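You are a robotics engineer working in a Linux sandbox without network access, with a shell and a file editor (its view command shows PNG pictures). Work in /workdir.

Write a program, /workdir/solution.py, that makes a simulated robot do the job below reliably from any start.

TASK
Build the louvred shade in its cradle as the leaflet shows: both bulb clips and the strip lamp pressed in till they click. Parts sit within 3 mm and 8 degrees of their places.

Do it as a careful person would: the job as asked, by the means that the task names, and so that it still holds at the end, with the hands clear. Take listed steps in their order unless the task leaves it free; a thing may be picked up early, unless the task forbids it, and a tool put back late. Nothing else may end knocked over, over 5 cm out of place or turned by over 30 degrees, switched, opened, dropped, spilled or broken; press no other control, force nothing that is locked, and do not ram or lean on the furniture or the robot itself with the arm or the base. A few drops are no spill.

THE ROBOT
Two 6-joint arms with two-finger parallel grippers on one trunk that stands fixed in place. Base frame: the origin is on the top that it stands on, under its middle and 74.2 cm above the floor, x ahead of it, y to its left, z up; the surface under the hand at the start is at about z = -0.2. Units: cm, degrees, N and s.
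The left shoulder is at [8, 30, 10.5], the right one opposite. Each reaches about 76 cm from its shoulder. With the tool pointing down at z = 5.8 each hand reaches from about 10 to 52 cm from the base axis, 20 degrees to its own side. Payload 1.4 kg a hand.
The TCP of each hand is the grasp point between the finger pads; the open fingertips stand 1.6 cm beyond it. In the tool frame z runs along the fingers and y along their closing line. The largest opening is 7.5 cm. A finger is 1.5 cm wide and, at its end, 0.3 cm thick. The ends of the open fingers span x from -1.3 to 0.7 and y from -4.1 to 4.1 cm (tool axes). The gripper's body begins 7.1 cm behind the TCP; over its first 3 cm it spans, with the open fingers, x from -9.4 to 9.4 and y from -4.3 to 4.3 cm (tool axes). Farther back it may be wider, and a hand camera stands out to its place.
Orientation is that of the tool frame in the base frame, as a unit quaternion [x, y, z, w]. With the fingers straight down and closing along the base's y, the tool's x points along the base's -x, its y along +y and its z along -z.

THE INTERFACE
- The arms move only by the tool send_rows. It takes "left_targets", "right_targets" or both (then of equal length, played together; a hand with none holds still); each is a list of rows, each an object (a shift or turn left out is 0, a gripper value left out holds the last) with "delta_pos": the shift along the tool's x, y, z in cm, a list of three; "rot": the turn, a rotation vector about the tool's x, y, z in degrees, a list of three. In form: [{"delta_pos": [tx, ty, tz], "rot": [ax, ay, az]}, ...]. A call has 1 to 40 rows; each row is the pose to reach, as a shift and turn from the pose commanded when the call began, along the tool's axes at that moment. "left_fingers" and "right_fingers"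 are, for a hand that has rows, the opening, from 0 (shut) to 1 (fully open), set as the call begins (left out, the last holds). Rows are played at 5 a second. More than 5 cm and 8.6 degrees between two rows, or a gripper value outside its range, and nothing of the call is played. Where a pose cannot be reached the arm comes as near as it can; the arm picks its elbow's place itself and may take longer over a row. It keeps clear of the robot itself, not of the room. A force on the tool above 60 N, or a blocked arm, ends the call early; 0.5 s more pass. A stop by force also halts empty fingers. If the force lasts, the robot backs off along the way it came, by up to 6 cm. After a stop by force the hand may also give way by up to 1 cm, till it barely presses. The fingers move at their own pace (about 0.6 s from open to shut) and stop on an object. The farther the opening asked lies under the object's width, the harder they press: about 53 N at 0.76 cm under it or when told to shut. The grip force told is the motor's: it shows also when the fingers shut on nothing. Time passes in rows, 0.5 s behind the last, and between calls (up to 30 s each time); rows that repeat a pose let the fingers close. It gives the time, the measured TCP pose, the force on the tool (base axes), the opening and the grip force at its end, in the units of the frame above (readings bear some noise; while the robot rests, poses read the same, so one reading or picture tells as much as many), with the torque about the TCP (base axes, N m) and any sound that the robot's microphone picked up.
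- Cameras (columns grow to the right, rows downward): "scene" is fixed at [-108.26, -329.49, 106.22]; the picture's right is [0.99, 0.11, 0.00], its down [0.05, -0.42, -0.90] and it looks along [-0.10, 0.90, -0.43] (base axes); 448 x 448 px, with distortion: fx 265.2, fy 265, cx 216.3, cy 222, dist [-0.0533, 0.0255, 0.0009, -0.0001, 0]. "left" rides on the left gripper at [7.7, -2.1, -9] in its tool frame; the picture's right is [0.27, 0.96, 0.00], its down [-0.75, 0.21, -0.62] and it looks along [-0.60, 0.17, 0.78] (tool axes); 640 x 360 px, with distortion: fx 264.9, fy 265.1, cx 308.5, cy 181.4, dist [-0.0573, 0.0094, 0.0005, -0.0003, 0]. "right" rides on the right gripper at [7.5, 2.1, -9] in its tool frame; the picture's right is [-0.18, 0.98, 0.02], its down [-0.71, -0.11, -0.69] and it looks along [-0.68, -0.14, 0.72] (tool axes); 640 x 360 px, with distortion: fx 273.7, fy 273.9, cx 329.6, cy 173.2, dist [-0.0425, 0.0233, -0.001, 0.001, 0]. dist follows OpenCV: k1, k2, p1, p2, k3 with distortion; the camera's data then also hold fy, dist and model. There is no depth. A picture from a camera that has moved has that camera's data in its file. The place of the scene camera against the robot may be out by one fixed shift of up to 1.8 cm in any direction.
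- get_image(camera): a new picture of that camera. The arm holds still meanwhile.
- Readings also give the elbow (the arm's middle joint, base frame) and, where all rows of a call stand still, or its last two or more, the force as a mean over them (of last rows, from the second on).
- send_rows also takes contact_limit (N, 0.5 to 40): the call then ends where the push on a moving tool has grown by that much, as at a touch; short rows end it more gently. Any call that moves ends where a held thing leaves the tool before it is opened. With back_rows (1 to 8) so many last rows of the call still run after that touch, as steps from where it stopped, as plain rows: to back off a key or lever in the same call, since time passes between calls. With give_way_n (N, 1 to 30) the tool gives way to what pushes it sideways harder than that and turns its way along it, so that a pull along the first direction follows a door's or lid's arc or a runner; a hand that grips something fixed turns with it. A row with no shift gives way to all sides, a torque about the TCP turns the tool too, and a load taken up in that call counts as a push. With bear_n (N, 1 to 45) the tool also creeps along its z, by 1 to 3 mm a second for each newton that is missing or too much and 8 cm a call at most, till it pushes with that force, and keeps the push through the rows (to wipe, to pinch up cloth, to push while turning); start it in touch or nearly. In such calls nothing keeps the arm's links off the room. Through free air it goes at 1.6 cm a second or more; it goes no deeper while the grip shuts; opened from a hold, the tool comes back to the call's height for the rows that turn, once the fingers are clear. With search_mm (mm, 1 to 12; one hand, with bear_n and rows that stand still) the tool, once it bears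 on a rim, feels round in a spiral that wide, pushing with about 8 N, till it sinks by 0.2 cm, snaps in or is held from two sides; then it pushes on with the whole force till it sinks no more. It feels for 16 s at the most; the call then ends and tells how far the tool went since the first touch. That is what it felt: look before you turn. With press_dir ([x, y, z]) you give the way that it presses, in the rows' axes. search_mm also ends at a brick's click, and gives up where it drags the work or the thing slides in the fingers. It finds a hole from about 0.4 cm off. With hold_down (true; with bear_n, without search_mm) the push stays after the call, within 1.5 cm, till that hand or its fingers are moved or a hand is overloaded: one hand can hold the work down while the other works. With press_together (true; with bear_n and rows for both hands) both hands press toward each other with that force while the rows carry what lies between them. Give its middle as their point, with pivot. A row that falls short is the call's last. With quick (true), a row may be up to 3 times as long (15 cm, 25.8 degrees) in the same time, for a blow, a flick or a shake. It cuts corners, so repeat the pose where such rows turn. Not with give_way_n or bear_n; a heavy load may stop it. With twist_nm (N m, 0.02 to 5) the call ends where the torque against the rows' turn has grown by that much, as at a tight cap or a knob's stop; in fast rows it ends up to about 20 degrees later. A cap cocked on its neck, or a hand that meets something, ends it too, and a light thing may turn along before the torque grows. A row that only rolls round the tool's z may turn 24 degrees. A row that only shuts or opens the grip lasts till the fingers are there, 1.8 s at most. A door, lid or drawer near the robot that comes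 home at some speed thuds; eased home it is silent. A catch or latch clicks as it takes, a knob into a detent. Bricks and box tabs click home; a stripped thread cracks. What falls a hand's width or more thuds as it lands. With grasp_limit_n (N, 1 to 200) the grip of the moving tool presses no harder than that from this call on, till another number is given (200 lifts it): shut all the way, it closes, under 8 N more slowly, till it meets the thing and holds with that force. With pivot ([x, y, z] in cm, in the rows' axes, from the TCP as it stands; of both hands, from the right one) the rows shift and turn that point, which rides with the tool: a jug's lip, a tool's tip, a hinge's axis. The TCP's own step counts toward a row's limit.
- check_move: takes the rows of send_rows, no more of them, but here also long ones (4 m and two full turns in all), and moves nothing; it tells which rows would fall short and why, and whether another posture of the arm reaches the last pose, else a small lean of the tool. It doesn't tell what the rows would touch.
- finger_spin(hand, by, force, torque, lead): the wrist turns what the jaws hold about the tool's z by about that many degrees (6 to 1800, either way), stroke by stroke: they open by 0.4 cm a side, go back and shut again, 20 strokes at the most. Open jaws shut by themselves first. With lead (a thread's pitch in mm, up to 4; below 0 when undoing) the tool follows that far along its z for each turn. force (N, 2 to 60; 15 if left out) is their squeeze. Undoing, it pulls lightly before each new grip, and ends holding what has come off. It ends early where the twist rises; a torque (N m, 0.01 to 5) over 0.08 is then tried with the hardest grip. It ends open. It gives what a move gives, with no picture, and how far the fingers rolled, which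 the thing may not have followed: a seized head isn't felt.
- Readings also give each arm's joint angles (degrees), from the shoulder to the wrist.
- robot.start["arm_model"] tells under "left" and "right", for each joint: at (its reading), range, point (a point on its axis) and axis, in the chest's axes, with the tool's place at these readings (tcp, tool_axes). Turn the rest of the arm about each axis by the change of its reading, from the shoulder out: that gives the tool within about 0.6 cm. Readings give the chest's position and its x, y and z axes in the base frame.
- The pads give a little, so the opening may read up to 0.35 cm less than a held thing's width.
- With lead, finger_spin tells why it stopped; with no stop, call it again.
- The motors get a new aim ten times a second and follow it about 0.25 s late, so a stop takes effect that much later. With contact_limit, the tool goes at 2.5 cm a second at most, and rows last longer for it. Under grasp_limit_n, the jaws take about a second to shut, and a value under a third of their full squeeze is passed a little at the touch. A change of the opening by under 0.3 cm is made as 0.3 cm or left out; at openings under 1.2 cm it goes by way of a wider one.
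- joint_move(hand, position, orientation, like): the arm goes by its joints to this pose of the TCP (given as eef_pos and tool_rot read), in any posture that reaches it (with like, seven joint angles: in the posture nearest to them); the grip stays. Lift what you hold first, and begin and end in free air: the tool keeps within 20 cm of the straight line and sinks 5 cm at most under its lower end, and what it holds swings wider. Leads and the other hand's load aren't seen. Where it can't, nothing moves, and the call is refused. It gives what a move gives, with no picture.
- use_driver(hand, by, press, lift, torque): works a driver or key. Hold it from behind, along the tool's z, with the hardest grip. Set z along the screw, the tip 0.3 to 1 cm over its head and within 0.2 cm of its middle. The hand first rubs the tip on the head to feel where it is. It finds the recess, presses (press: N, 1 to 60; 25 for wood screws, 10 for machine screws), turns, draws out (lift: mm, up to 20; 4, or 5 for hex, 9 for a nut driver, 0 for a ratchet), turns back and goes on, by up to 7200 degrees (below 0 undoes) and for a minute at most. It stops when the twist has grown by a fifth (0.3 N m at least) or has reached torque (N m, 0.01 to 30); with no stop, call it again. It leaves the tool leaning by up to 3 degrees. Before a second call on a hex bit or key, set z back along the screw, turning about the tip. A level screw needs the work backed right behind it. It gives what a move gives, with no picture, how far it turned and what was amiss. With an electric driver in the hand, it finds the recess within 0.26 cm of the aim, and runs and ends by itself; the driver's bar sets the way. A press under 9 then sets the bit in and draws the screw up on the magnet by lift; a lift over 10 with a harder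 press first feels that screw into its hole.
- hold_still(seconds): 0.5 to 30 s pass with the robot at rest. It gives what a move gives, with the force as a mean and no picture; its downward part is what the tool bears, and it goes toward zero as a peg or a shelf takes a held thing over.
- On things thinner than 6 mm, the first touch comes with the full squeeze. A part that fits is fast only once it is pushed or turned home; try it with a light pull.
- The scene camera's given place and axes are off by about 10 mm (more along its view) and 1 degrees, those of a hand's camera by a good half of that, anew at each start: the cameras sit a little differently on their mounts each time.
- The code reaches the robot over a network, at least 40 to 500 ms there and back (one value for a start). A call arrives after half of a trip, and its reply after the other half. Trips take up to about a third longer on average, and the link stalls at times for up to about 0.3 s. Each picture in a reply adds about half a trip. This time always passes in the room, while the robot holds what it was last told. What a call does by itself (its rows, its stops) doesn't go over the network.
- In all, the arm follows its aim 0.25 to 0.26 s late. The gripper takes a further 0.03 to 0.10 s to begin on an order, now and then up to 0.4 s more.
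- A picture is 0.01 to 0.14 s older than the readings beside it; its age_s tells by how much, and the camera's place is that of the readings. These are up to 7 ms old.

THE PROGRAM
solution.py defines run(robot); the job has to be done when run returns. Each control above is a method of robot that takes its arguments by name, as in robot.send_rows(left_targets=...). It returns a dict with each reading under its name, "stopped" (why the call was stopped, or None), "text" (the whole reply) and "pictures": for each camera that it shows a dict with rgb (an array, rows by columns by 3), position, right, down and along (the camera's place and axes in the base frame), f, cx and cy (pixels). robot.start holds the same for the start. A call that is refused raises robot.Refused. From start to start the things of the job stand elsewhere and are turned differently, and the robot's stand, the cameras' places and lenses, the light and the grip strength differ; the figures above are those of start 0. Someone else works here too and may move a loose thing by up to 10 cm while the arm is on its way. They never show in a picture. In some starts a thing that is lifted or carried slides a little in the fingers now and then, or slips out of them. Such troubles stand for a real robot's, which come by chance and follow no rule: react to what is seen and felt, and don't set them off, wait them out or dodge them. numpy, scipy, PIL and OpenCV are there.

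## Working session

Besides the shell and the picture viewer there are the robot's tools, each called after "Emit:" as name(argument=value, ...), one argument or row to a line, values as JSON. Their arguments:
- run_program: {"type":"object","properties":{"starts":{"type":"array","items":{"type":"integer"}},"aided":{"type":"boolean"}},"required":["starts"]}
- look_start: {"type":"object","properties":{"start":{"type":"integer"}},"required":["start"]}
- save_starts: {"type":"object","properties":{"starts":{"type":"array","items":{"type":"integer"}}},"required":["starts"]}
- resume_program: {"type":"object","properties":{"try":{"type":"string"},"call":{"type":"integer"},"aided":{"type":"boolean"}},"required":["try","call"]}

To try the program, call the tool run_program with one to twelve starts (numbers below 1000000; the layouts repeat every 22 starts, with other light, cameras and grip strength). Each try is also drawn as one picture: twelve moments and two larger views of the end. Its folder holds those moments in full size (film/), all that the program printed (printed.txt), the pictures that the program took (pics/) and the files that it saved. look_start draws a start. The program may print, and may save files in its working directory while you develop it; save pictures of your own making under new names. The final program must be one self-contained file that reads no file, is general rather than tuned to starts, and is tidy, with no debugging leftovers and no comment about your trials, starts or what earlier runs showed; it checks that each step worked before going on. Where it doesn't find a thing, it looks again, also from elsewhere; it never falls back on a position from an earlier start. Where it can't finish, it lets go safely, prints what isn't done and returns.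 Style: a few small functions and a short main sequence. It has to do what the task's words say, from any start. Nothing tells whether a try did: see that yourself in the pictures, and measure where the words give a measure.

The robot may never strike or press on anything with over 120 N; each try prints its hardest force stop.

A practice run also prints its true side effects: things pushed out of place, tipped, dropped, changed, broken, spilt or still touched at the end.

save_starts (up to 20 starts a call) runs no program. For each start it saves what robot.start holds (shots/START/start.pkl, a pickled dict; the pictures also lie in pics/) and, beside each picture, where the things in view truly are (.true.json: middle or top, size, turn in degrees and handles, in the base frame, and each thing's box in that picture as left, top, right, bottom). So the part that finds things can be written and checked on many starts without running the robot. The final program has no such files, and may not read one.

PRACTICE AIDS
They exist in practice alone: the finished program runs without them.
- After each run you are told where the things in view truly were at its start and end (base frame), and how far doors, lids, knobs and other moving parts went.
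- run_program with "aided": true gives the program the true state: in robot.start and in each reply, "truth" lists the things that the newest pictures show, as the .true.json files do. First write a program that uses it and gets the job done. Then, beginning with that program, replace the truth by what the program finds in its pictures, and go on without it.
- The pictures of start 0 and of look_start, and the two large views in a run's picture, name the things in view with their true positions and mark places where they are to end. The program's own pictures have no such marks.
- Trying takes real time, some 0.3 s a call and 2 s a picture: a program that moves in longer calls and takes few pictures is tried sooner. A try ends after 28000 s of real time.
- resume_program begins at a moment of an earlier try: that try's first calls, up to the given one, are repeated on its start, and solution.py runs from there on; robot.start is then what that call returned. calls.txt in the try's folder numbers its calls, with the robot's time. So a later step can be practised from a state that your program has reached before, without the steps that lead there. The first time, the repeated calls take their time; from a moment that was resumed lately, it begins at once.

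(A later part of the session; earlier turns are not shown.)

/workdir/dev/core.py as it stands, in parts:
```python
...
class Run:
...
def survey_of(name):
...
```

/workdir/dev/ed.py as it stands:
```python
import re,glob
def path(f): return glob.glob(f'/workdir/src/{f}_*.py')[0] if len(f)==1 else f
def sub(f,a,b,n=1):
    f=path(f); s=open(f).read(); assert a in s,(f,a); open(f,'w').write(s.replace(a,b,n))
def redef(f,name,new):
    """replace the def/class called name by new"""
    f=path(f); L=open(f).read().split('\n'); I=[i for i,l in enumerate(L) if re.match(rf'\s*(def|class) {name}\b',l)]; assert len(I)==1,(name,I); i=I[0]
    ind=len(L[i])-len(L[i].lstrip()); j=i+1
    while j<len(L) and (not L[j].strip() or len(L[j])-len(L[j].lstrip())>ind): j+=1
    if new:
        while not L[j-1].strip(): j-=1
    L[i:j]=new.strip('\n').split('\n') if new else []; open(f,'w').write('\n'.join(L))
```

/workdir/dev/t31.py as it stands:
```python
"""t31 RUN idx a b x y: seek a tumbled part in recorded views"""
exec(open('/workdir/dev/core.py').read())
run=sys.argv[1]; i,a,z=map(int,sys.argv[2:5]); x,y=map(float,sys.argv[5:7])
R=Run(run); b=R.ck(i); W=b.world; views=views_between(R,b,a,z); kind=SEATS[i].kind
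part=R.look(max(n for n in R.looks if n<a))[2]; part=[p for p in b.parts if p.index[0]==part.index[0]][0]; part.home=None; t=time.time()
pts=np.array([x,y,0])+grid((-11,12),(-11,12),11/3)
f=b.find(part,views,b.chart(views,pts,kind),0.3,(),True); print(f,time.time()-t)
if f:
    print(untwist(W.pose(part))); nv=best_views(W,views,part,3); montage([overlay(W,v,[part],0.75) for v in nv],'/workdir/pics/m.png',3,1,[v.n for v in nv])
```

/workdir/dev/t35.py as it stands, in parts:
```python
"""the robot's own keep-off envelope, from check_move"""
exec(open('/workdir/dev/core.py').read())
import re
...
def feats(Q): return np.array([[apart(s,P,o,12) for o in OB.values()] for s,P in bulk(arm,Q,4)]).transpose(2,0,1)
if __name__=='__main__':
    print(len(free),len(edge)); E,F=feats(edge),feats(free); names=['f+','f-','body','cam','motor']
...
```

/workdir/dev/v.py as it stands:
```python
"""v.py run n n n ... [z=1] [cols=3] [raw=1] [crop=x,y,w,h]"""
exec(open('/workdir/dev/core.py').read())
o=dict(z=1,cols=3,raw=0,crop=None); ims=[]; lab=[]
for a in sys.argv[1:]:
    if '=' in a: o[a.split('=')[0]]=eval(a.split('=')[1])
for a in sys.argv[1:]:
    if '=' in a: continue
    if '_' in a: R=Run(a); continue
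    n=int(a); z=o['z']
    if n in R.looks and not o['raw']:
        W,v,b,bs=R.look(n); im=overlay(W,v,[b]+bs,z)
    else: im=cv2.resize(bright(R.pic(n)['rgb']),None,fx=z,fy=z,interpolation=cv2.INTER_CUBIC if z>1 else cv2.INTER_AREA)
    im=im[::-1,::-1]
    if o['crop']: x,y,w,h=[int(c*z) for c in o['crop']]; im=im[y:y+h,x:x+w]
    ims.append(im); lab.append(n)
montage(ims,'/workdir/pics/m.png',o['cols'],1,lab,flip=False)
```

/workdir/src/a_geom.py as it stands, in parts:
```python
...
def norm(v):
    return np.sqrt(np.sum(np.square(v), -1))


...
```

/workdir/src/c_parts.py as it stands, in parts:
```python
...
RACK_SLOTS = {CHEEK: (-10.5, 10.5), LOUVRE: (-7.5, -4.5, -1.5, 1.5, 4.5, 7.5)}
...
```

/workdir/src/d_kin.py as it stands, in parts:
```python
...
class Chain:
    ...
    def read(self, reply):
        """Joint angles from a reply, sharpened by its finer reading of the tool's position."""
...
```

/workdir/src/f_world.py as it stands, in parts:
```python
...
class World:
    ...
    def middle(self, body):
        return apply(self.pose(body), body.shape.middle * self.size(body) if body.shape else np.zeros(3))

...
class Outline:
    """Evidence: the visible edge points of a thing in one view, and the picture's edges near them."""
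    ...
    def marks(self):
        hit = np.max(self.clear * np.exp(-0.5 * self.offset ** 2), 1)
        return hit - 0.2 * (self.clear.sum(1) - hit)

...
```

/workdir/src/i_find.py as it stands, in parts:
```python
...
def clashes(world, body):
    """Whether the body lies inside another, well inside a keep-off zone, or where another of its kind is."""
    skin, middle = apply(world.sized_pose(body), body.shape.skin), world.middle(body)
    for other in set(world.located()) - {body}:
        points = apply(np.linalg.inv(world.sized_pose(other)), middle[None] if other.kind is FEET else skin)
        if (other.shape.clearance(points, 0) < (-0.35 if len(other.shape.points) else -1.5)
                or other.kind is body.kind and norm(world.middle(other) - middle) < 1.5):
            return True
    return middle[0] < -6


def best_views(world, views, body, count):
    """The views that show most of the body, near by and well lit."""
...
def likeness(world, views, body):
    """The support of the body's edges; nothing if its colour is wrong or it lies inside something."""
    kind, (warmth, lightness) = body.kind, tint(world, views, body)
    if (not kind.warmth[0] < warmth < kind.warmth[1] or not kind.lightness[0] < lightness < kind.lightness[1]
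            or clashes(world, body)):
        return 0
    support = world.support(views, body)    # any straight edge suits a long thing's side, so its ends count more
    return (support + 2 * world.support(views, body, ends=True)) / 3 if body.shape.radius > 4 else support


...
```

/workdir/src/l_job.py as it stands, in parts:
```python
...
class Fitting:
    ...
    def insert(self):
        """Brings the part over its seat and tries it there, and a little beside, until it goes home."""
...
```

View /workdir/pics/m.png

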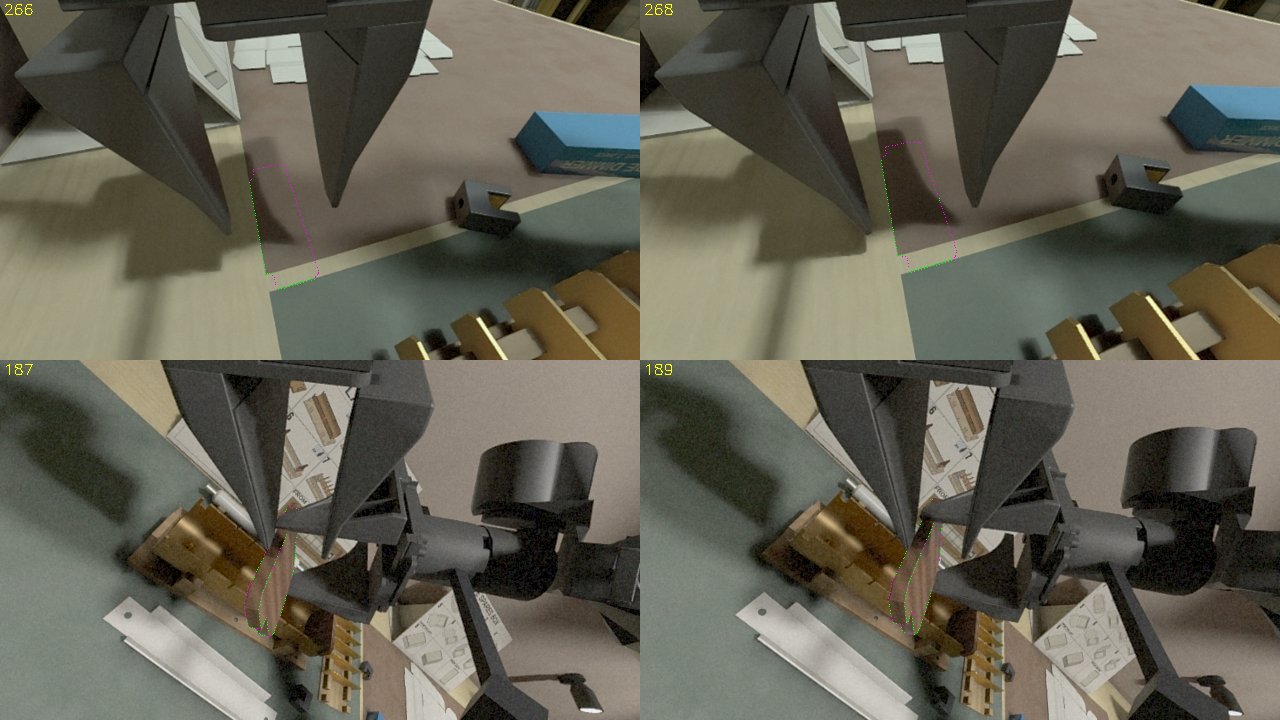

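```bash
cd /workdir && cat src/f_world.py
```

```text
# ---------------------------------------------------------------- the estimate of arms and things

SIDES = ('left', 'right')
# Errors of an arm: joint offsets, sag per N m, gear play, shift of its base, camera mount, finger gap.
OFFSET, SAG, PLAY, BASE, MOUNT, GAP = (slice(*s) for s in ((0, 6), (6, 12), (12, 18), (18, 21), (21, 27), (27, 28)))
ARM_MEAN = np.r_[[0] * 6, [0.04] * 3, [0.25] * 3, [0.13] * 6, [0] * 9, -0.12]
ARM_SPREAD = np.r_[[1.5] * 3, [3] * 3, [0.03] * 3, [0.15] * 3, [0.08] * 6, [0.2] * 3, 0.5, 0.5, 1, [0.5] * 3, 0.03]
WOBBLE = np.tile([0.04, 0.04, 0.04, 0.08, 0.08, 0.08], 2)    # joint error of a single picture
FINE, COARSE = (4, 2, 1.2), (12, 7, 4, 2, 1.2)    # how far (px) an edge may be off, in each round of a fit


def spin_matrix(T):
    """How shifts and turns (degrees) along the axes of T move a body, about the origin (6 x 6)."""
    R = T[:3, :3]
    return np.block([[R, np.radians(cross(T[:3, 3], R.T).T)], [np.zeros((3, 3)), np.radians(R)]])


class Body:
    """A thing whose pose is kept relative to its parent: another body, a hand's side, or None."""

    def __init__(self, kind, index):
        self.kind, self.shape, self.index = kind, kind and kind.shape, index
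        self.parent = self.home = self.size = None


class Jaw:
    """A finger, or with no direction the body of the gripper."""

    def __init__(self, side, direction, shape):
        self.side, self.direction, self.shape, self.size = side, direction, shape, 1


class World:
    """Mean and covariance of the arms' errors, the kit's scale and the poses of the bodies.

    Poses are in the table's frame, on which the robot's stand sits a little high or askew.
    """

    def __init__(self):
        self.chains = {side: Chain(side) for side in SIDES}
        self.mounts, self.postures, self.known, self.bodies = {}, {}, {}, []
        self.x = np.r_[1, ARM_MEAN, ARM_MEAN]
        self.P = np.diag(np.r_[0.05, ARM_SPREAD, ARM_SPREAD] ** 2)
        self.errors = {side: 1 + len(ARM_MEAN) * i + np.arange(len(ARM_MEAN)) for i, side in enumerate(SIDES)}
        self.jaws = {side: [Jaw(side, d, shape) for d, shape in HAND.items()] for side in SIDES}
        self.stand = self.add(None)
        self.put(self.stand, None, shift(z=0.4), [0.001, 0.001, 0.6, 0.5, 0.5, 0.001])

    def add(self, kind):
        self.bodies.append(Body(kind, len(self.x) + np.arange(6)))
        self.x = np.pad(self.x, (0, 6))
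        self.P = np.pad(self.P, (0, 6))
        self.P[-6:, -6:] = np.eye(6)
        self.known = {}
        return self.bodies[-1]

    def put(self, body, parent, T, spread, frame=None):
        """Takes the body to be at T, riding on parent, give or take spread."""
        body.parent, body.home = parent, inv(self.pose(parent)) @ T
        self.x[body.index], self.known = 0, {}
        self.P[body.index, :] = self.P[:, body.index] = 0
        self.loosen(body, spread, frame)

    def move(self, body, T):
        body.home, self.known = body.home @ T, {}

    def loosen(self, body, spread, frame=None):
        """Adds doubt about a body's pose: shifts and turns along the frame, by default a level one at its middle."""
        frame = pose(self.middle(body)) if frame is None else frame
        root = np.linalg.solve(spin_matrix(self.pose(body)), spin_matrix(frame)) * spread
        self.P[np.ix_(body.index, body.index)] += root @ root.T

    def ground(self, body):
        """Corrects the whole estimate by the knowledge that the body stands on the table."""
        i = body.index[2]
        gain = self.P[i] / (self.P[i, i] + 0.01 ** 2)
        self.x, self.known = self.x - gain * self.pose(body)[2, 3], {}
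        self.P = self.P - np.outer(gain, self.P[i])

    def middle(self, body):
        return apply(self.pose(body), body.shape.middle * self.size(body) if body.shape else np.zeros(3))

    def save(self):
        return self.x.copy(), self.P.copy(), [(b.parent, b.home, b.size) for b in self.bodies]

    def restore(self, saved):
        self.x, self.P, self.known = saved[0].copy(), saved[1].copy(), {}
        for body, state in zip(self.bodies, saved[2]):
            body.parent, body.home, body.size = state

    def note(self, postures):
        self.postures, self.known = postures, {}

    @property
    def scale(self):
        return self.x[0]

    def size(self, thing):
        return thing.size or self.scale

    def sized_pose(self, thing):
        return self.pose(thing) * np.r_[[self.size(thing)] * 3, 1]

    def located(self):
        return [b for b in self.bodies if b.shape and b.home is not None]

    def solids(self):
        return self.located() + sum(self.jaws.values(), [])

    def misreading(self, side, load):
        """True joint angles minus their readings."""
        e = self.x[self.errors[side]]
        return e[OFFSET] + e[SAG] * load + e[PLAY] * np.tanh(load / 0.2)

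    def base(self, side):
        return self.pose(self.stand) @ pose(self.x[self.errors[side][BASE]])

    def mount(self, side):
        return self.mounts[side] @ twist(self.x[self.errors[side][MOUNT]])

    def pose(self, thing, view=None):
        """Pose of a body, a jaw, a side's tool or a view's camera: now, or when the view was taken."""
        return self.linearised(thing, view)[0]

    def linearised(self, thing, view):
        """Pose of a thing, and its motion per unit of the state and of the view's wobble."""
        if (thing, view) not in self.known:
            self.known[thing, view] = self.derive(thing, view)
        T, J = self.known[thing, view]
        return T, J.copy()

    def derive(self, thing, view):
        if thing is None:
            return np.eye(4), np.zeros((6, len(self.x) + 12))
        if thing in SIDES:
            return self.derive_tool(thing, view)
        if isinstance(thing, Body):
            T, J = self.linearised(thing.parent, view)
            T = T @ thing.home @ pose(self.x[thing.index[:3]])
            J[:, thing.index] = spin_matrix(T)
            return T @ twist(self.x[thing.index] * [0, 0, 0, 1, 1, 1]), J
        if isinstance(thing, View):
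            T, J = self.linearised(thing.side, thing)
            T = T @ self.mount(thing.side)
            J[:, self.errors[thing.side][MOUNT]] = spin_matrix(T)
            return T, J
        T, J = self.linearised(thing.side, view)
        i = self.errors[thing.side][GAP][0]
        J[:3, i] = T[:3, 1] * thing.direction / 2
        return T @ shift(y=thing.direction * ((view or self).postures[thing.side][2] + self.x[i]) / 2), J

    def derive_tool(self, side, view):
        q, load, _ = (view or self).postures[side]
        index, own = self.errors[side], 6 * SIDES.index(side) + np.arange(6)
        q = q + self.misreading(side, load) + (view.wobble[own] if view else 0)
        base, J = self.base(side), self.linearised(self.stand, None)[1]
        S = spin_matrix(base) @ self.chains[side].screws(q)
        J[:, index[OFFSET]] = J[:, len(self.x) + own] = S
        J[:, index[SAG]], J[:, index[PLAY]], J[:3, index[BASE]] = S * load, S * np.tanh(load / 0.2), base[:3, :3]
        return base @ self.chains[side].tool(q), J

    def in_sight(self, view, points, own=None, solids=None):
        """Which of the points are in the picture and not hidden."""
        C = self.pose(view)
        seen = view.shows(apply(inv(C), points))
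        for thing in self.solids() if solids is None else solids:
            if seen.any():
                back, size = inv(self.pose(thing, view)), self.size(thing)
                margin = 0.06 if isinstance(thing, Jaw) and thing is not own else -0.02
                seen[seen] = ~thing.shape.hides(apply(back, C[:3, 3]) / size, apply(back, points[seen]) / size, margin)
        return seen

    def adjust(self, views, measure, blurs):
        """Moves the estimate to agree with the views. measure(blur) gives the evidence for one round."""
        n, prior, certainty = len(self.x), self.x.copy(), np.linalg.inv(self.P)
        columns = {v: np.r_[:n, n + 12 * i:n + 12 * i + 12] for i, v in enumerate(views)}
        for blur in blurs:
            evidence = measure(blur)
            for fade in (1, 0.8, 0.6):
                H = np.diag(np.r_[np.zeros(n), np.tile(WOBBLE ** -2, len(views))])
                H[:n, :n] = certainty
                g = H @ np.concatenate([prior - self.x] + [-v.wobble for v in views])
                for item in evidence:
                    rows, misses, motions = item.equations(self, blur * fade)
                    A = np.zeros((rows.shape[1], len(H)))
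                    for view, motion in motions:
                        A[:, columns[view]] += motion
                    used = np.nonzero(A.any(0))[0]
                    A = A[:, used]
                    H[np.ix_(used, used)] += A.T @ (rows.T @ rows) @ A
                    g[used] += A.T @ (rows.T @ misses)
                step = np.linalg.solve(H, g)
                self.x, self.known = self.x + step[:n], {}
                for view in views:
                    view.wobble = view.wobble + step[columns[view][n:]]
        self.P = np.linalg.inv(H)[:n, :n]

    def fit(self, views, things, blurs=FINE):
        def measure(blur):
            outlines = [Outline(self, v, t, int(2.5 * blur) + 1) for v in views for t in things]
            return [o for o in outlines if len(o.points) > 5]
        self.adjust(views, measure, blurs)

    def adopt(self, view):
        """Makes the joint errors found in a fresh view those of the arm."""
        own, index = 6 * SIDES.index(view.side) + np.arange(6), self.errors[view.side][OFFSET]
        self.x[index] += view.wobble[own]
        self.P[index, index] += WOBBLE[own] ** 2
        view.wobble, self.known = np.zeros(12), {}

    def support(self, views, thing, ends=False):
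        """How well the pictures bear out the thing's edges, or those of its ends (0 by chance, 1 at best)."""
        outlines = [Outline(self, view, thing, 6) for view in views]
        weights = np.concatenate([o.light * (o.crosswise | (not ends)) for o in outlines])
        return np.concatenate([o.marks() for o in outlines]) @ weights / (weights.sum() + 10)


class Outline:
    """Evidence: the visible edge points of a thing in one view, and the picture's edges near them."""

    def __init__(self, world, view, thing, reach):
        self.view, self.thing = view, thing
        shape, size = thing.shape, world.size(thing)
        T = world.pose(thing, view)
        M = inv(world.pose(view)) @ T
        i = shape.facing(inv(M)[:3, 3] / size)
        uv = view.pixels(apply(M, shape.points[i] * size))
        run = view.pixels(apply(M, (shape.points[i] + shape.tangents[i] * shape.step) * size)) - uv
        keep = np.diff(np.cumsum(np.minimum(norm(run) / 3, 1)).astype(int), prepend=0) > 0
        keep[keep] = world.in_sight(view, apply(T, shape.points[i[keep]] * size), thing)
        self.points, self.uv, self.normal = shape.points[i[keep]], uv[keep], unit(run[keep])[:, ::-1] * [1, -1]
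        self.crosswise = abs(shape.tangents[i[keep]] @ shape.axis) < 0.7
        self.offset, self.clear, self.light = np.zeros((0, 1)), np.zeros((0, 1)), np.zeros(0)
        if keep.any():
            self.offset, self.clear = view.edges_near(self.uv, self.normal, reach)
            self.light = sample(view.light, self.uv)

    def marks(self):
        hit = np.max(self.clear * np.exp(-0.5 * self.offset ** 2), 1)
        return hit - 0.2 * (self.clear.sum(1) - hit)

    def equations(self, world, blur):
        (C, camera_motion), (T, motion) = world.linearised(self.view, None), world.linearised(self.thing, self.view)
        arm = self.points @ T[:3, :3].T
        points = arm * world.size(self.thing) + T[:3, 3]
        local = apply(inv(C), points)
        miss = self.offset - np.sum((self.view.pixels(local) - self.uv) * self.normal, 1)[:, None]
        odds = self.clear * np.exp(-0.5 * (miss / blur) ** 2)
        total = odds.sum(1) + 1e-9
        trust = total / (total + 0.25)
        weight = np.sqrt(trust / (1.5 + trust.sum() / 100)) / max(0.6 * blur, 0.6)
        slope = self.normal * self.view.focal / local[:, 2:]
        slope = np.c_[slope, -np.sum(slope * local[:, :2], 1) / local[:, 2]] @ C[:3, :3].T
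        rows = np.c_[slope, cross(points, slope), np.sum(slope * arm, 1)]
        growth = np.eye(1, motion.shape[1]) * (self.thing.size is None)
        return (rows * weight[:, None], np.sum(odds * miss, 1) / total * weight,
                [(self.view, np.vstack([motion - camera_motion, growth]))])


class Overlap:
    """Evidence: rays of two views that point at the same spots, and so have to meet."""

    def __init__(self, views, rays):
        self.views, self.rays = views, rays

    def equations(self, world, blur):
        (A, motion_a), (B, motion_b) = (world.linearised(v, None) for v in self.views)
        a, b, t = self.rays[0] @ A[:3, :3].T, self.rays[1] @ B[:3, :3].T, A[:3, 3] - B[:3, 3]
        per_pixel = np.hypot(norm(cross(a, t)), norm(cross(b, t))) / self.views[0].focal[0]
        n = cross(a, b)
        miss = n @ t / per_pixel
        n -= np.outer(n @ t, t) / (t @ t)
        weight = 1 / (1 + (miss / blur) ** 2) / max(blur, 0.6)
        rows = np.c_[n, cross(a, cross(b, t)) + cross(A[:3, 3], n)] * (weight / per_pixel)[:, None]
        return rows, -miss * weight, list(zip(self.views, (motion_a, -motion_b)))
```

```bash
cd /workdir && cat src/g_arm.py src/j_move.py; grep -n "class Shape" -A45 src/b_shapes.py
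```

```text
# ---------------------------------------------------------------- driving the soft joints

# Why joints trail their aims: the friction and the bias of each (degrees), friction per unit of torque,
# the share of the arm's weight that the motors misjudge, and the load in the hand (N).
LAG_MEAN = np.r_[0.4, 0.25, 0.3, 0.7, 0.68, 0.8, [0] * 6, 0.195, -0.045, 0]
LAG_SPREAD = np.r_[[0.12] * 6, [0.1] * 6, 0.04, 0.03, 0]
LAG_DRIFT = np.r_[[0.01] * 6, [0.025] * 6, 0, 0, 0]
FULL_GAP = 7.5
PARK = (-10, -25, 120, 78, 0, 0)


def approach(T, distance=4.):
    """The tool pose, above and behind T, from which the hand looks at a grip and goes in."""
    return shift(z=distance / 2) @ T @ shift(z=-distance / 2)


def rigid(position, axes):
    return pose(position, Rotation.from_matrix(np.transpose(axes)).as_matrix())


class Arm:
    """Moves one arm through true joint angles, aiming ahead by what friction, load and misreading take."""

    def __init__(self, robot, world, side):
        self.robot, self.world, self.side, self.chain = robot, world, side, world.chains[side]
        self.aim = self.chain.read(robot.start)
        self.lag, self.lag_doubt = LAG_MEAN.copy(), np.diag(LAG_SPREAD ** 2)
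        self.white, self.clicks, self.other, self.model, self.rest = 1, 0, None, None, self.mirror(PARK)
        self.snags, self.barred = [], []    # tool poses where things went wrong, and aims that the robot declined
        self.post = None
        self.take_in(robot.start)
        picture = robot.start['pictures'][side]
        camera = rigid(picture['position'], [picture[axis] for axis in ('right', 'down', 'along')])
        world.mounts[side] = inv(self.chain.tool(self.aim)) @ camera

    def take_in(self, reply):
        """Notes the readings and sounds of a reply."""
        self.reply, self.reading, self.gap = reply, self.chain.read(reply), reply[self.side + '_finger_gap']
        if reply.get('stopped'):
            self.aim = self.reading
        self.squeeze = reply[self.side + '_grip_force']
        self.torque = self.chain.weight(self.reading) - STIFFNESS * (self.aim - self.reading)
        self.clicks += len(re.findall('snap|click', ' '.join(re.findall('heard:.*', reply['text']))))
        self.world.note({**self.world.postures, self.side: (self.reading, self.torque, self.gap)})

    @property
    def q(self):
        return self.reading + self.world.misreading(self.side, self.torque)

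    @property
    def tool(self):
        return self.world.pose(self.side)

    @property
    def held(self):
        return next((body for body in self.world.bodies if body.parent == self.side), None)

    @contextlib.contextmanager
    def waiting(self, q, gap):
        """While this lasts, the arm is not parked but stands in the other's way, with these joint angles."""
        self.post = [q], gap
        try:
            yield
        finally:
            self.post = None

    def mirror(self, q):
        """The right arm's joint angles q, for this arm."""
        return np.array(q, float) * [self.chain.sign, 1, 1, 1, self.chain.sign, self.chain.sign]

    def solve(self, T):
        """Joint angles for tool poses, and the degrees that they keep off the limits; below 0 where the tool leans."""
        error = self.world.misreading(self.side, 0)
        q, lean = self.chain.solve(inv(self.world.base(self.side)) @ T, error)
        room = np.minimum(q - error - LOWEST, HIGHEST + error - q).min(-1)
        barred = np.any([room < -1] + [abs(q - error - aim).max(-1) < 7 for aim in self.barred], 0)
        return q, np.where(barred, -99, np.where(lean > 0, -lean, np.maximum(room, 0)))

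    def trailing(self, q, way, push=0):
        """How far each joint (rows) trails its aim per unit of each cause, when it slides in the sense `way`."""
        weight = self.chain.weight(q)
        lever = np.degrees(self.chain.screws(q, self.chain.tool(q)[:3, 3])[2]) / 100
        torques = np.c_[way * abs(weight + (push - self.lag[-1]) * lever), weight, lever]
        return np.c_[np.diag(way), np.eye(6), torques / STIFFNESS[:, None]]

    def aim_for(self, q, way, push=0):
        """What to command so that the joints slide to q in the sense `way`, bearing down with push (N)."""
        causes = self.trailing(q, way, push)
        lead = causes @ self.lag - causes[:, -1] * push
        aim = q - self.world.misreading(self.side, STIFFNESS * (causes[:, -2] - lead)) + lead
        return np.clip(aim, LOWEST - 1.5, HIGHEST + 1.5)

    def learn(self, way):
        """Improves the causes of the lag from where the joints have come to rest."""
        causes = self.trailing(self.q, way)
        miss = self.aim - self.reading - causes @ self.lag
        noise = np.where(abs(way) == 1, 0.12 ** 2 + miss ** 2 / 4, 1e6)
        gain = np.linalg.solve(causes @ self.lag_doubt @ causes.T + np.diag(noise), causes @ self.lag_doubt).T
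        self.lag = self.lag + gain @ miss
        self.lag_doubt = self.lag_doubt - gain @ causes @ self.lag_doubt + np.diag(LAG_DRIFT ** 2)

    def expect_load(self, newtons):
        self.lag[-1], self.lag_doubt[-1], self.lag_doubt[:, -1] = newtons, 0, 0
        self.lag_doubt[-1, -1] = newtons

    def follow(self, path, push=0, gap=None, free=True):
        """Passes through the joint angles of path, eases to a halt and bears down with push."""
        path, way, aims = [self.q, *path], np.zeros(6), []
        while abs(path[-1] - path[-2]).max() > 1.5:
            step = path[-1] - path[-2]
            path.insert(-1, path[-1] - step * min(0.35, 7 / abs(step).max()))
        for last, q in zip(path, path[1:]):
            way = np.clip(way + (q - last) / 0.06, -1, 1)
            aims += [self.aim_for(at, way) for at in ([q] if aims else [last, q])]
        self.play(aims + [self.aim_for(q, way, push)] * 2, gap)
        if free:
            self.learn(way)

    def glide(self, *poses, **how):
        """Moves the tool along straight lines through the poses, slowing down towards each."""
        line = [self.tool]
        for T in poses:
            start, move = line[-1], untwist(inv(line[-1]) @ T)
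            shares = np.sin(np.linspace(0, np.pi / 2, int(norm(move[:3]) + norm(move[3:]) / 5) + 3)[1:])
            line += [start @ twist(move * share) for share in shares]
        path, room = self.solve(np.array(line[1:]))
        if room[-1] < -20:
            raise Trouble('the place is out of reach')
        self.follow(path, **how)

    def nudge(self, step):
        """Turns some joints a little and slackens them again. Friction keeps the others exactly where they are."""
        way = np.sign(step)
        slack = self.aim_for(self.q, way) - self.aim_for(self.q, 0 * way) - 0.1 * way
        self.play([self.aim + slack + share * step for share in (0, 0.5, 0.8, 1, 1, 1)] + [self.aim + step])

    def relax(self):
        self.follow([self.q], free=False)

    def grip(self, gap):
        self.play([self.aim] * 4, gap)

    def release(self, by):
        """Opens the fingers by that much and draws them back. Where they spread against walls, they ease off first."""
        self.expect_load(0)
        wide = min(self.gap + by, FULL_GAP - 0.1)
        for _ in range(4):
            with contextlib.suppress(Trouble):
                self.relax()
                self.grip(wide)
                if self.gap < wide - 0.12:
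                    self.grip(self.gap - 0.3)
            if self.squeeze < 1:
                break
            with contextlib.suppress(Trouble):
                self.glide(shift(z=0.25) @ self.tool, free=False)
        self.back_off()

    def back_off(self):
        away = approach(self.tool)
        for _ in range(3):
            with contextlib.suppress(Trouble):
                return self.glide(away, free=False)

    def play(self, aims, gap=None):
        """Sends the aims as rows. It is trouble if the robot stops the call."""
        steps = [self.aim]
        for aim in aims:
            count = int(np.abs(aim - steps[-1]).max() / 7) + 1
            while not self.fits_rows(np.linspace(steps[-1], aim, count + 1)):
                count += 1 + count // 4
            steps += list(np.linspace(steps[-1], aim, count + 1)[1:])
        fingers = {} if gap is None else {self.side + '_fingers': float(np.clip(gap / FULL_GAP, 0, 1))}
        for i in range(1, len(steps), 40):
            back = inv(self.chain.tool(self.aim))
            moves = [untwist(back @ self.chain.tool(q)).tolist() for q in steps[i:i + 40]]
            rows = [{'delta_pos': move[:3], 'rot': move[3:]} for move in moves]
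            reply = self.robot.send_rows(**{self.side + '_targets': rows}, **fingers)
            self.aim = steps[i:i + 40][-1]
            self.take_in(reply)
            if reply['stopped']:
                self.other.take_in(reply)
                raise Trouble(reply['stopped'])
            if 'out of reach' in reply['text']:
                self.settle()
                if abs(self.aim - steps[-1]).max() > 3:
                    self.barred.append(steps[-1])
                    raise Trouble('the arm fell short')

    def fits_rows(self, aims):
        poses = [self.chain.tool(q) for q in aims]
        moves = [inv(a) @ b for a, b in zip(poses, poses[1:])]
        return all(norm(T[:3, 3]) < 4.5 and np.trace(T) > 2 + 2 * np.cos(np.radians(8.2)) for T in moves)

    def settle(self):
        """Rows are relative to the last command, so this gives the arm a known one: where it stands.

        Too close to the robot's body that is refused, and the hand has to move up and away first.
        """
        for ahead in range(4):
            self.aim = np.clip(self.reading, LOWEST, HIGHEST)
            T = self.chain.tool(self.aim)
            with contextlib.suppress(self.robot.Refused):
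                return self.take_in(self.robot.joint_move(
                    hand=self.side, position=T[:3, 3].tolist(), like=self.reply[self.side + '_joint angles'],
                    orientation=Rotation.from_matrix(T[:3, :3]).as_quat().tolist()))
            rows = [{'delta_pos': ([ahead, 0, 2.5] @ T[:3, :3]).tolist()}] * 3
            self.take_in(self.robot.send_rows(**{self.side + '_targets': rows}))

    def look(self):
        picture = self.robot.get_image(camera=self.side)['pictures'][self.side]
        return View(self.side, picture, self.world.postures, self.white)


# ---------------------------------------------------------------- moving about without touching anything

ELBOW_ROOM = 1.5


def bulk(arm, path, gap):
    """The solids of the hand and of what it holds, each with its poses along a path of joint angles."""
    world = arm.world
    links = world.base(arm.side) @ np.array([arm.chain.links(q) for q in path])
    tools = links[:, 5] @ pose(TOOL)
    solids = [(shape, tools @ shift(y=direction * gap / 2)) for direction, shape in HAND.items()]
    solids += [(CAMERA, tools @ world.mount(arm.side)), (WRIST_MOTOR, links[:, 3])]
    if arm.held:
        solids.append((arm.held.shape, tools @ inv(arm.tool) @ world.sized_pose(arm.held)))
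    return solids


class Space:
    """The obstacles around one arm: the table, the things but for one, and the other arm."""

    def __init__(self, arm, but=None, alone=False):
        self.arm, world = arm, arm.world
        self.obstacles = [(b.shape, np.linalg.inv(world.sized_pose(b)))
                          for b in world.located() if b is not but and b.parent not in SIDES]
        if not alone:
            self.obstacles.append((IDLE_ARM, turn('z', arm.rest[0]) @ pose(-arm.chain.base * [1, -1, 1])))
        if arm.other.post:
            self.obstacles += [(shape, np.linalg.inv(poses[0])) for shape, poses in bulk(arm.other, *arm.other.post)
                               if not (but and shape is but.shape)]

    def around(self, shape, poses, reach):
        return np.min([apart(shape, back @ poses, other, reach) for other, back in self.obstacles], 0)

    def clearances(self, path, gap, reach=ELBOW_ROOM):
        """The free room, up to reach, around each solid of the hand (rows) at each point of the path."""
        return np.array([np.minimum(self.around(shape, poses, reach), apply_each(poses, shape.corners)[..., 2].min(1))
                         for shape, poses in bulk(self.arm, path, gap)])

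    def route(self, goal, gap):
        """Joint angles to pass through to goal, with as much room on the way as at its ends."""
        start, random, best = self.arm.q, np.random.default_rng(0), (-np.inf, None)
        ends = self.clearances([start, goal], gap)
        for trial in range(60):
            vias = np.array([start, goal]) - np.eye(1, 6, 1) * min(7 * trial, 28)
            if trial > 4:
                vias += random.normal(size=(2, 6)) * [15, 10, 12, 12, 8, 40] * min(trial / 15, 1.5)
                vias = np.clip(vias, LOWEST + 5, HIGHEST - 5)
            vias[:, 1] = np.maximum(vias[:, 1], -40)
            corners = [start, *vias, goal]
            path = np.vstack([along(a, b, 4) for a, b in zip(corners, corners[1:])])
            need = np.min([ends[:, [i]] + norm(path - q) / 30 for i, q in enumerate((start, goal))], 0)
            spare = (self.clearances(path, gap) - np.minimum(need, ELBOW_ROOM)).min()
            best = max(best, (spare, corners[1:] if trial else [goal]), key=lambda b: b[0])
            if spare > -0.3 - trial / 100:
                break
        log('route', trial, best[0]) if trial > 4 else 0
        if best[0] < -1.3:
            raise Trouble('there is no free way')
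        return best[1]


def travel(arm, goal, gap=None):
    """Moves the arm to the joint angles goal. The fingers open to gap on the way, but shut only there."""
    opens = gap is not None and gap > arm.gap + 0.1
    if abs(goal - arm.q).max() > 1 or opens:
        arm.follow(Space(arm).route(goal, gap if opens else arm.gap), gap=gap if opens else None)
    if gap is not None and gap < arm.gap - 0.25:
        arm.grip(gap)


def park(arm):
    if abs(arm.q - arm.rest).max() > 5 and not arm.post:
        travel(arm, arm.rest, None if arm.held else 0)


def sightings(view, mask, cameras, points):
    """How well a camera like that of the view sees each point (columns) through a mask from each pose (rows)."""
    local = apply_each(np.linalg.inv(cameras), points)
    free = sample(mask, view.pixels(local)) * view.shows(local)
    return free * (cameras[:, 2, 3:] / norm(local)) ** 2 * np.minimum(1, 28 / norm(local))


def scan(arms, points, views, most):
    """Adds views until the points have been seen several times."""
    world, views, random = arms[0].world, list(views), np.random.default_rng(int(arms[0].reply['clock']))
    choices, worth = [], []
    for arm in arms:
        pool = random.uniform([-95, -28, 60, 35, -40, -105], [95, 40, 130, 82, 40, 105], (1200, 6))
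        tools = world.base(arm.side) @ np.array([arm.chain.tool(q) for q in pool])
        high = tools[:, 2, 3] > 12
        choices += [(arm, q) for q in pool[high]]
        worth.append(sightings(arm.model, arm.model.edges.free, tools[high] @ world.mount(arm.side), points))
    worth, chosen, spaces = np.vstack(worth), [], {arm: Space(arm) for arm in arms}
    seen = sum(sightings(view, edges_of(world, view).lit, world.pose(view)[None], points)[0] for view in views)
    while len(chosen) < most and (gain := (worth * np.exp(-seen)).mean(1)).max() > 0.015:
        i = gain.argmax()
        arm, q = choices[i]
        if spaces[arm].clearances([q], 0, 3).min() > 2.5:
            chosen.append(choices[i])
            seen = seen + worth[i]
        worth[i] = 0
    log('scan', len(chosen), np.percentile(seen, [0, 10, 50]))
    for arm, q in sorted(chosen, key=lambda c: (c[0].side, c[1][5])):
        with contextlib.suppress(Trouble):
            park(arm.other)
            travel(arm, q, 0)
            views.append(arm.look())
    return views


21:class Shape:
22-    """A union of convex solids, with points strung along the edges that a camera can see.
23-
24-    rings are flat outlines on upward faces; plain solids hide and obstruct but show no edges.
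25-    """
26-
27-    def __init__(self, solids, rings=(), plain=(), step=0.15):
28-        self.solids = [np.array(s, float) for s in (*solids, *plain)]
29-        hulls = [hull(s) for s in self.solids]
30-        self.planes = np.vstack([p for p, _ in hulls]).astype(np.float32)
31-        self.first = np.cumsum([0] + [len(p) for p, _ in hulls[:-1]])
32-        self.corners = np.vstack(self.solids)
33-        self.low, self.high = self.corners.min(0), self.corners.max(0)
34-        self.middle, self.radius, self.step = (self.low + self.high) / 2, norm(self.high - self.low) / 2, step
35-        self.bounds, self.axis = box(*zip(self.low, self.high)), np.eye(3)[np.argmax(self.high - self.low)]
36-        rows, skin = [np.zeros((0, 12))], [self.corners]
37-        for i, (_, edges) in enumerate(hulls):
38-            for a, b, n1, n2 in edges:
39-                skin.append(along(a, b, max(0.6, norm(b - a) / 35)))
40-                if i < len(solids):
41-                    p = along(a, b, step)
42-                    p = p[np.delete(self.distances(p), i, 1).min(1, initial=1) > 0.02]
43-                    rows.append(np.c_[p, np.tile(np.r_[unit(b - a), n1, n2], (len(p), 1))])
44-        for ring in rings:
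45-            tangent = unit(np.roll(ring, 1, 0) - np.roll(ring, -1, 0))
46-            rows.append(np.c_[ring, tangent, np.tile([0, 0, 1, 0, 0, 0], (len(ring), 1))])
47-        self.points, self.tangents, self.n1, self.n2 = np.split(np.vstack(rows), 4, 1)
48-        self.sharp = np.sum(self.n1 * self.n2, 1) < 0.6
49-        skin = np.vstack(skin)
50-        self.skin = skin[np.unique(np.round(skin / 0.4), axis=0, return_index=True)[1]]
51-
52-    def heights(self, points):
53-        return points.astype(np.float32) @ self.planes[:, :3].T + self.planes[:, 3]
54-
55-    def distances(self, points):
56-        """How far each point lies outside each solid (negative: inside)."""
57-        return np.maximum.reduceat(self.heights(points), self.first, axis=1)
58-
59-    def clearance(self, points, reach):
60-        near = points[np.all((points > self.low - reach) & (points < self.high + reach), 1)]
61-        return min(reach, self.distances(near).min()) if len(near) else reach
62-
63-    def beyond(self, clouds):
64-        """For each cloud of points, a distance that it keeps at the least."""
65-        return np.maximum.reduceat(self.heights(clouds).min(1), self.first, axis=1).min(1)
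66-
```

```bash
cd /workdir && cat > dev/t36.py <<'E'
"""support of each end of the long things in recorded surveys"""
exec(open('/workdir/dev/core.py').read())
def parts_of(W,views,body):
    O=[Outline(W,v,body,6) for v in views]; m=np.concatenate([o.marks() for o in O]); l=np.concatenate([o.light for o in O]); c=np.concatenate([o.crosswise for o in O]); s=np.concatenate([(o.points-body.shape.middle)@body.shape.axis for o in O])
    f=lambda w,k: m@w/(w.sum()+k)
    return f(l,10),f(l*c,10),min(f(l*c*(s>0),5),f(l*c*(s<0),5))
if __name__=='__main__':
    res=collections.defaultdict(list)
    for r in sys.argv[1:]:
        try: R,b,views,th=survey_of(r)
        except Exception as e: print(r,repr(e)[:60]); continue
        W=b.world
        for p in b.parts+[b.cradle,b.packet]:
            if p.home is not None and p.shape.radius>4: res[p.kind.name].append(parts_of(W,best_views(W,views,p,7),p))
    for k,v in res.items():
        v=np.array(v); old=(v[:,0]+2*v[:,1])/3; new=(v[:,0]+2*v[:,2])/3
        print(k,len(v),'old',np.percentile(old,[0,5,25,50]).round(2),'new',np.percentile(new,[0,5,25,50]).round(2))
E
time python dev/t36.py $(ls runs | grep -E "^02[568]_")
```

```text
025_start58 IndexError('list index out of range')
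trough 23 old [0.06 0.25 0.29 0.32] new [0.02 0.22 0.27 0.31]
reflector 23 old [-0.    0.04  0.48  0.57] new [-0.03  0.04  0.45  0.57]
lamp 23 old [0.14 0.3  0.36 0.42] new [0.13 0.28 0.33 0.39]
cheek 46 old [0.12 0.2  0.42 0.47] new [0.1  0.15 0.36 0.42]
louvre 138 old [0.02 0.08 0.2  0.28] new [0.01 0.06 0.18 0.24]
cradle 23 old [0.12 0.31 0.44 0.5 ] new [0.1  0.23 0.41 0.49]
packet 23 old [0.18 0.26 0.39 0.49] new [0.16 0.18 0.35 0.48]
real	0m30.920s
user	0m28.474s
sys	0m1.325s
```

```bash
cd /workdir && dev/l 031_start122 90 900 "in hand|lined|peck|load|down|view|seen|scan" 75
```

```text
103 check trough 2 [.46 .32] [-.06 .04 .08] T[38.7, 21.5, 2.8] 43.0 0
103 === 5 cheek cpu 54
103 plan 0 right 36.74 36.74 2.80 [38.27 6.00 1.60 -.1 .4 -92.2] cpu 54
111 grip [-.05 .01 -.07 -.1 .1 .3] .73 .80
115 DROP cheek 0 .09 [30.11 -30.61 12.47]
115   lies [([29.5, -31.8, 3.8], -3.0, 0)]
115 TROUBLE dropped on purpose
133 find cheek .68 .38 [23.08 -32.85 .24]
133 plan 1 right 37.35 76.78 7.50 [23.16 -2.01 16.68 -46.7 27.0 112.7] cpu 60
135 TROUBLE it is not where it was
150 find cheek .71 .38 [20.02 -27.01 .36]
150 plan 1 right 33.81 65.06 7.50 [20.84 -2.01 16.68 -23.5 40.7 56.8] cpu 66
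157 grip [.14 -.24 -.13 .3 .5 -.4] 6.75 6.75
159 plan 1 right 20.76 53.58 7.50 [20.84 -2.01 16.68 -23.5 40.7 56.8] cpu 66
159 route 13 0
162 over [77.39 -22.62 121.83 36.8 11.9 -78.1] [-36.74 2.41 94.16 63.6 42.2 -19.2] 32.80 1.55 .07
168 grip [-.16 0 .14 .1 -.1 .1] .74 .80
192 check cheek 2 [.60 .42] [-.03 -.01 .04] T(6.88 -15.83 14.10 y-28 t45)
192 === 6 cheek cpu 68
192 plan 0 right 29.06 29.06 2.80 [37.20 -21.06 1.56 -.3 .2 -92.2] cpu 68
200 grip [-.08 -.09 -.03 .3 -.1 -.1] .74 .80
202 DROP cheek 0 .95 [51.11 -32.14 9.86]
202   lies [([51.2, -32.8, 3.8], -3.0, 0)]
202 TROUBLE dropped on purpose
222 find cheek .32 .38 [48.75 -45.64 .23]
222 find cheek .56 .38 [55.15 -31.41 1.34]
222 TROUBLE there is no way to move it
238 find cheek .57 .38 [55.21 -31.40 1.36]
238 TROUBLE there is no way to move it
268 find cheek .68 .27 [55.13 -31.44 1.22]
268 TROUBLE there is no way to move it
282 find cheek .59 .38 [55.23 -31.43 1.28]
282 TROUBLE there is no way to move it
282 GIVEN UP
282 === 7 louvre cpu 135
282 plan 0 right 22.26 22.26 2.21 [38.10 .70 5.17 -.2 .1 -92.1] cpu 135
288 grip [0 .10 .01 -.6 -.1 0] .13 .21
292 DROP louvre 0 .12 [42.77 -30.97 10.14]
292   lies [([32.7, -31.9, 1.9], -3.0, 6), ([35.7, -32.1, 1.9], -3.0, 3), ([38.8, -32.2, 1.9], -3.0, 3), ([41.8, -32.4, 1.9], -3.0, 3), ([45.0, -32.5, 1.9], -3.0, 3), ([4
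292 TROUBLE dropped on purpose
310 find louvre .32 .38 [47.64 -43.25 -.07]
310 find louvre .37 .38 [34.68 -18.03 8.87]
322 find louvre .32 .38 [50.80 -46.73 -.09]
329 route 6 0
341 find louvre .32 .27 [50.80 -46.73 -.09]
341 plan 1 right 30.72 50.63 4.95 [21.49 -.88 17.99 -46.7 -27.0 -112.7] cpu 189
348 grip [-.07 .05 -.34 .1 .2 .3] 0 2.95
348 TROUBLE the fingers missed it
368 find louvre .40 .38 [50.94 -45.70 .01]
368 plan 1 right 41.27 122.69 4.15 [28.00 -1.01 17.99 -35.2 -35.2 -84.9] cpu 195
375 grip [-.04 -.07 -.40 0 -.4 .2] 0 2.95
375 TROUBLE the fingers missed it
409 find louvre .47 .27 [39.18 35.38 1.44]
409 plan 0 left 18.40 18.40 2.21 [38.09 .71 5.17 .1 .2 87.9] cpu 202
416 grip [.15 -.11 .21 .4 .5 .2] 0 .21
416 TROUBLE the fingers missed it
434 find louvre .29 .38 [37.93 36.94 -.07]
434 find louvre .28 .38 [37.91 36.94 -.08]
444 find louvre .28 .38 [45.86 36.47 .14]
467 find louvre .28 .27 [37.89 36.92 -.10]
467 plan 1 left 28.81 74.32 4.95 [22.00 1.01 17.99 35.2 -35.2 84.9] cpu 252
475 grip [.32 -.13 -.30 .1 .8 -.2] 0 2.95
475 TROUBLE the fingers missed it
475 plan 2 left 6.91 6.91 4.95 [33.85 27.02 .10 46.7 -80.9 46.7] cpu 253
476 TROUBLE it has slipped out
476 GIVEN UP
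476 Traceback (most recent call last):
477 END cpu 253
```

```bash
cd /workdir && python - <<'E'
exec(open('/workdir/dev/core.py').read())
R=Run('031_start122')
for a,b in((205,222),(295,310)):
    th={}
    for n in range(a,b+1):
        for t in R.L[n][2].get('truth') or []:
            if 'cheek' in t['name'] or 'louvre' in t['name']: th[(t['name'],tuple(t['centre']),t['yaw'],t['tilt'])]=n
    print(th)
print([n for n in range(295,311) if R.L[n][0]=='get_image'])
E
python dev/v.py 031_start122 298 300 302 304 306 308 cols=3 z=0.7
```

```text
{}
{}
[298, 300, 302, 304, 306, 308, 310]
```

View /workdir/pics/m.png

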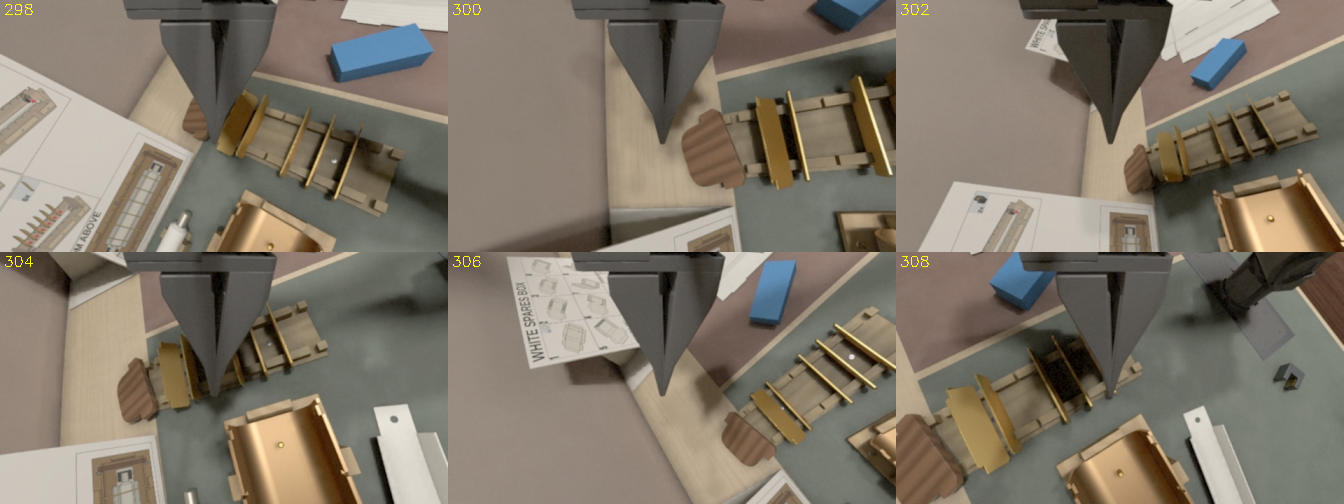

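```bash
cd /workdir && cp -r src bak/src_031 && python - <<'E'
import sys; sys.path.insert(0,'dev')
from ed import *
sub('f','''    def support(self, views, thing, ends=False):
        """How well the pictures bear out the thing's edges, or those of its ends (0 by chance, 1 at best)."""
        outlines = [Outline(self, view, thing, 6) for view in views]
        weights = np.concatenate([o.light * (o.crosswise | (not ends)) for o in outlines])
        return np.concatenate([o.marks() for o in outlines]) @ weights / (weights.sum() + 10)
''','''    def supports(self, views, thing):
        """How well the pictures bear out all the thing's edges and those of either end (0 by chance, 1 at best)."""
        outlines = [Outline(self, view, thing, 6) for view in views]
        weights = np.hstack([o.light * [o.end < 2, o.end < 0, o.end > 0] for o in outlines])
        return weights @ np.concatenate([o.marks() for o in outlines]) / (weights.sum(1) + [10, 5, 5])

    def support(self, views, thing):
        return self.supports(views, thing)[0]
''')
sub('f','''        self.crosswise = abs(shape.tangents[i[keep]] @ shape.axis) < 0.7
''','''        self.end = np.sign((self.points - shape.middle) @ shape.axis) * (abs(shape.tangents[i[keep]] @ shape.axis) < 0.7)
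''')
sub('i','''    support = world.support(views, body)    # any straight edge suits a long thing's side, so its ends count more
    return (support + 2 * world.support(views, body, ends=True)) / 3 if body.shape.radius > 4 else support
''','''    support, *ends = world.supports(views, body)
    if body.shape.radius < 4:
        return support
    # Any straight edge suits a long thing's side, so its ends count more; and any corner suits a plate's one end.
    return (support + 2 * (min(ends) if kind in RACK_SLOTS else np.mean(ends))) / 3
''')
sub('i',"norm(world.middle(other) - middle) < 1.5","norm(world.middle(other) - middle) < 1")
E
python dev/t31.py 031_start113 7 249 264 35 -30;python dev/t31.py 031_start113 10 590 605 44 -30; cp pics/m.png pics/m1.png; python dev/t31.py 031_start122 7 295 310 43 -31; python - <<'E'
import cv2,numpy as np
cv2.imwrite('/workdir/pics/m.png',np.vstack([cv2.imread('/workdir/pics/m1.png'),cv2.imread('/workdir/pics/m.png')]))
E
```

```text
find louvre 0.19 0.30 [31.82 -29.06 1.61]
find louvre 0.18 0.30 [44.31 -41.08 0.12]
0.0 39.245863914489746
find louvre 0.20 0.30 [36.36 -26.03 1.54]
find louvre 0.26 0.30 [32.84 -30.96 4.97]
0.0 38.668055057525635
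find louvre 0.15 0.30 [32.70 -33.71 1.75]
find louvre 0.13 0.30 [35.00 -28.43 7.08]
0.0 41.19306564331055
```

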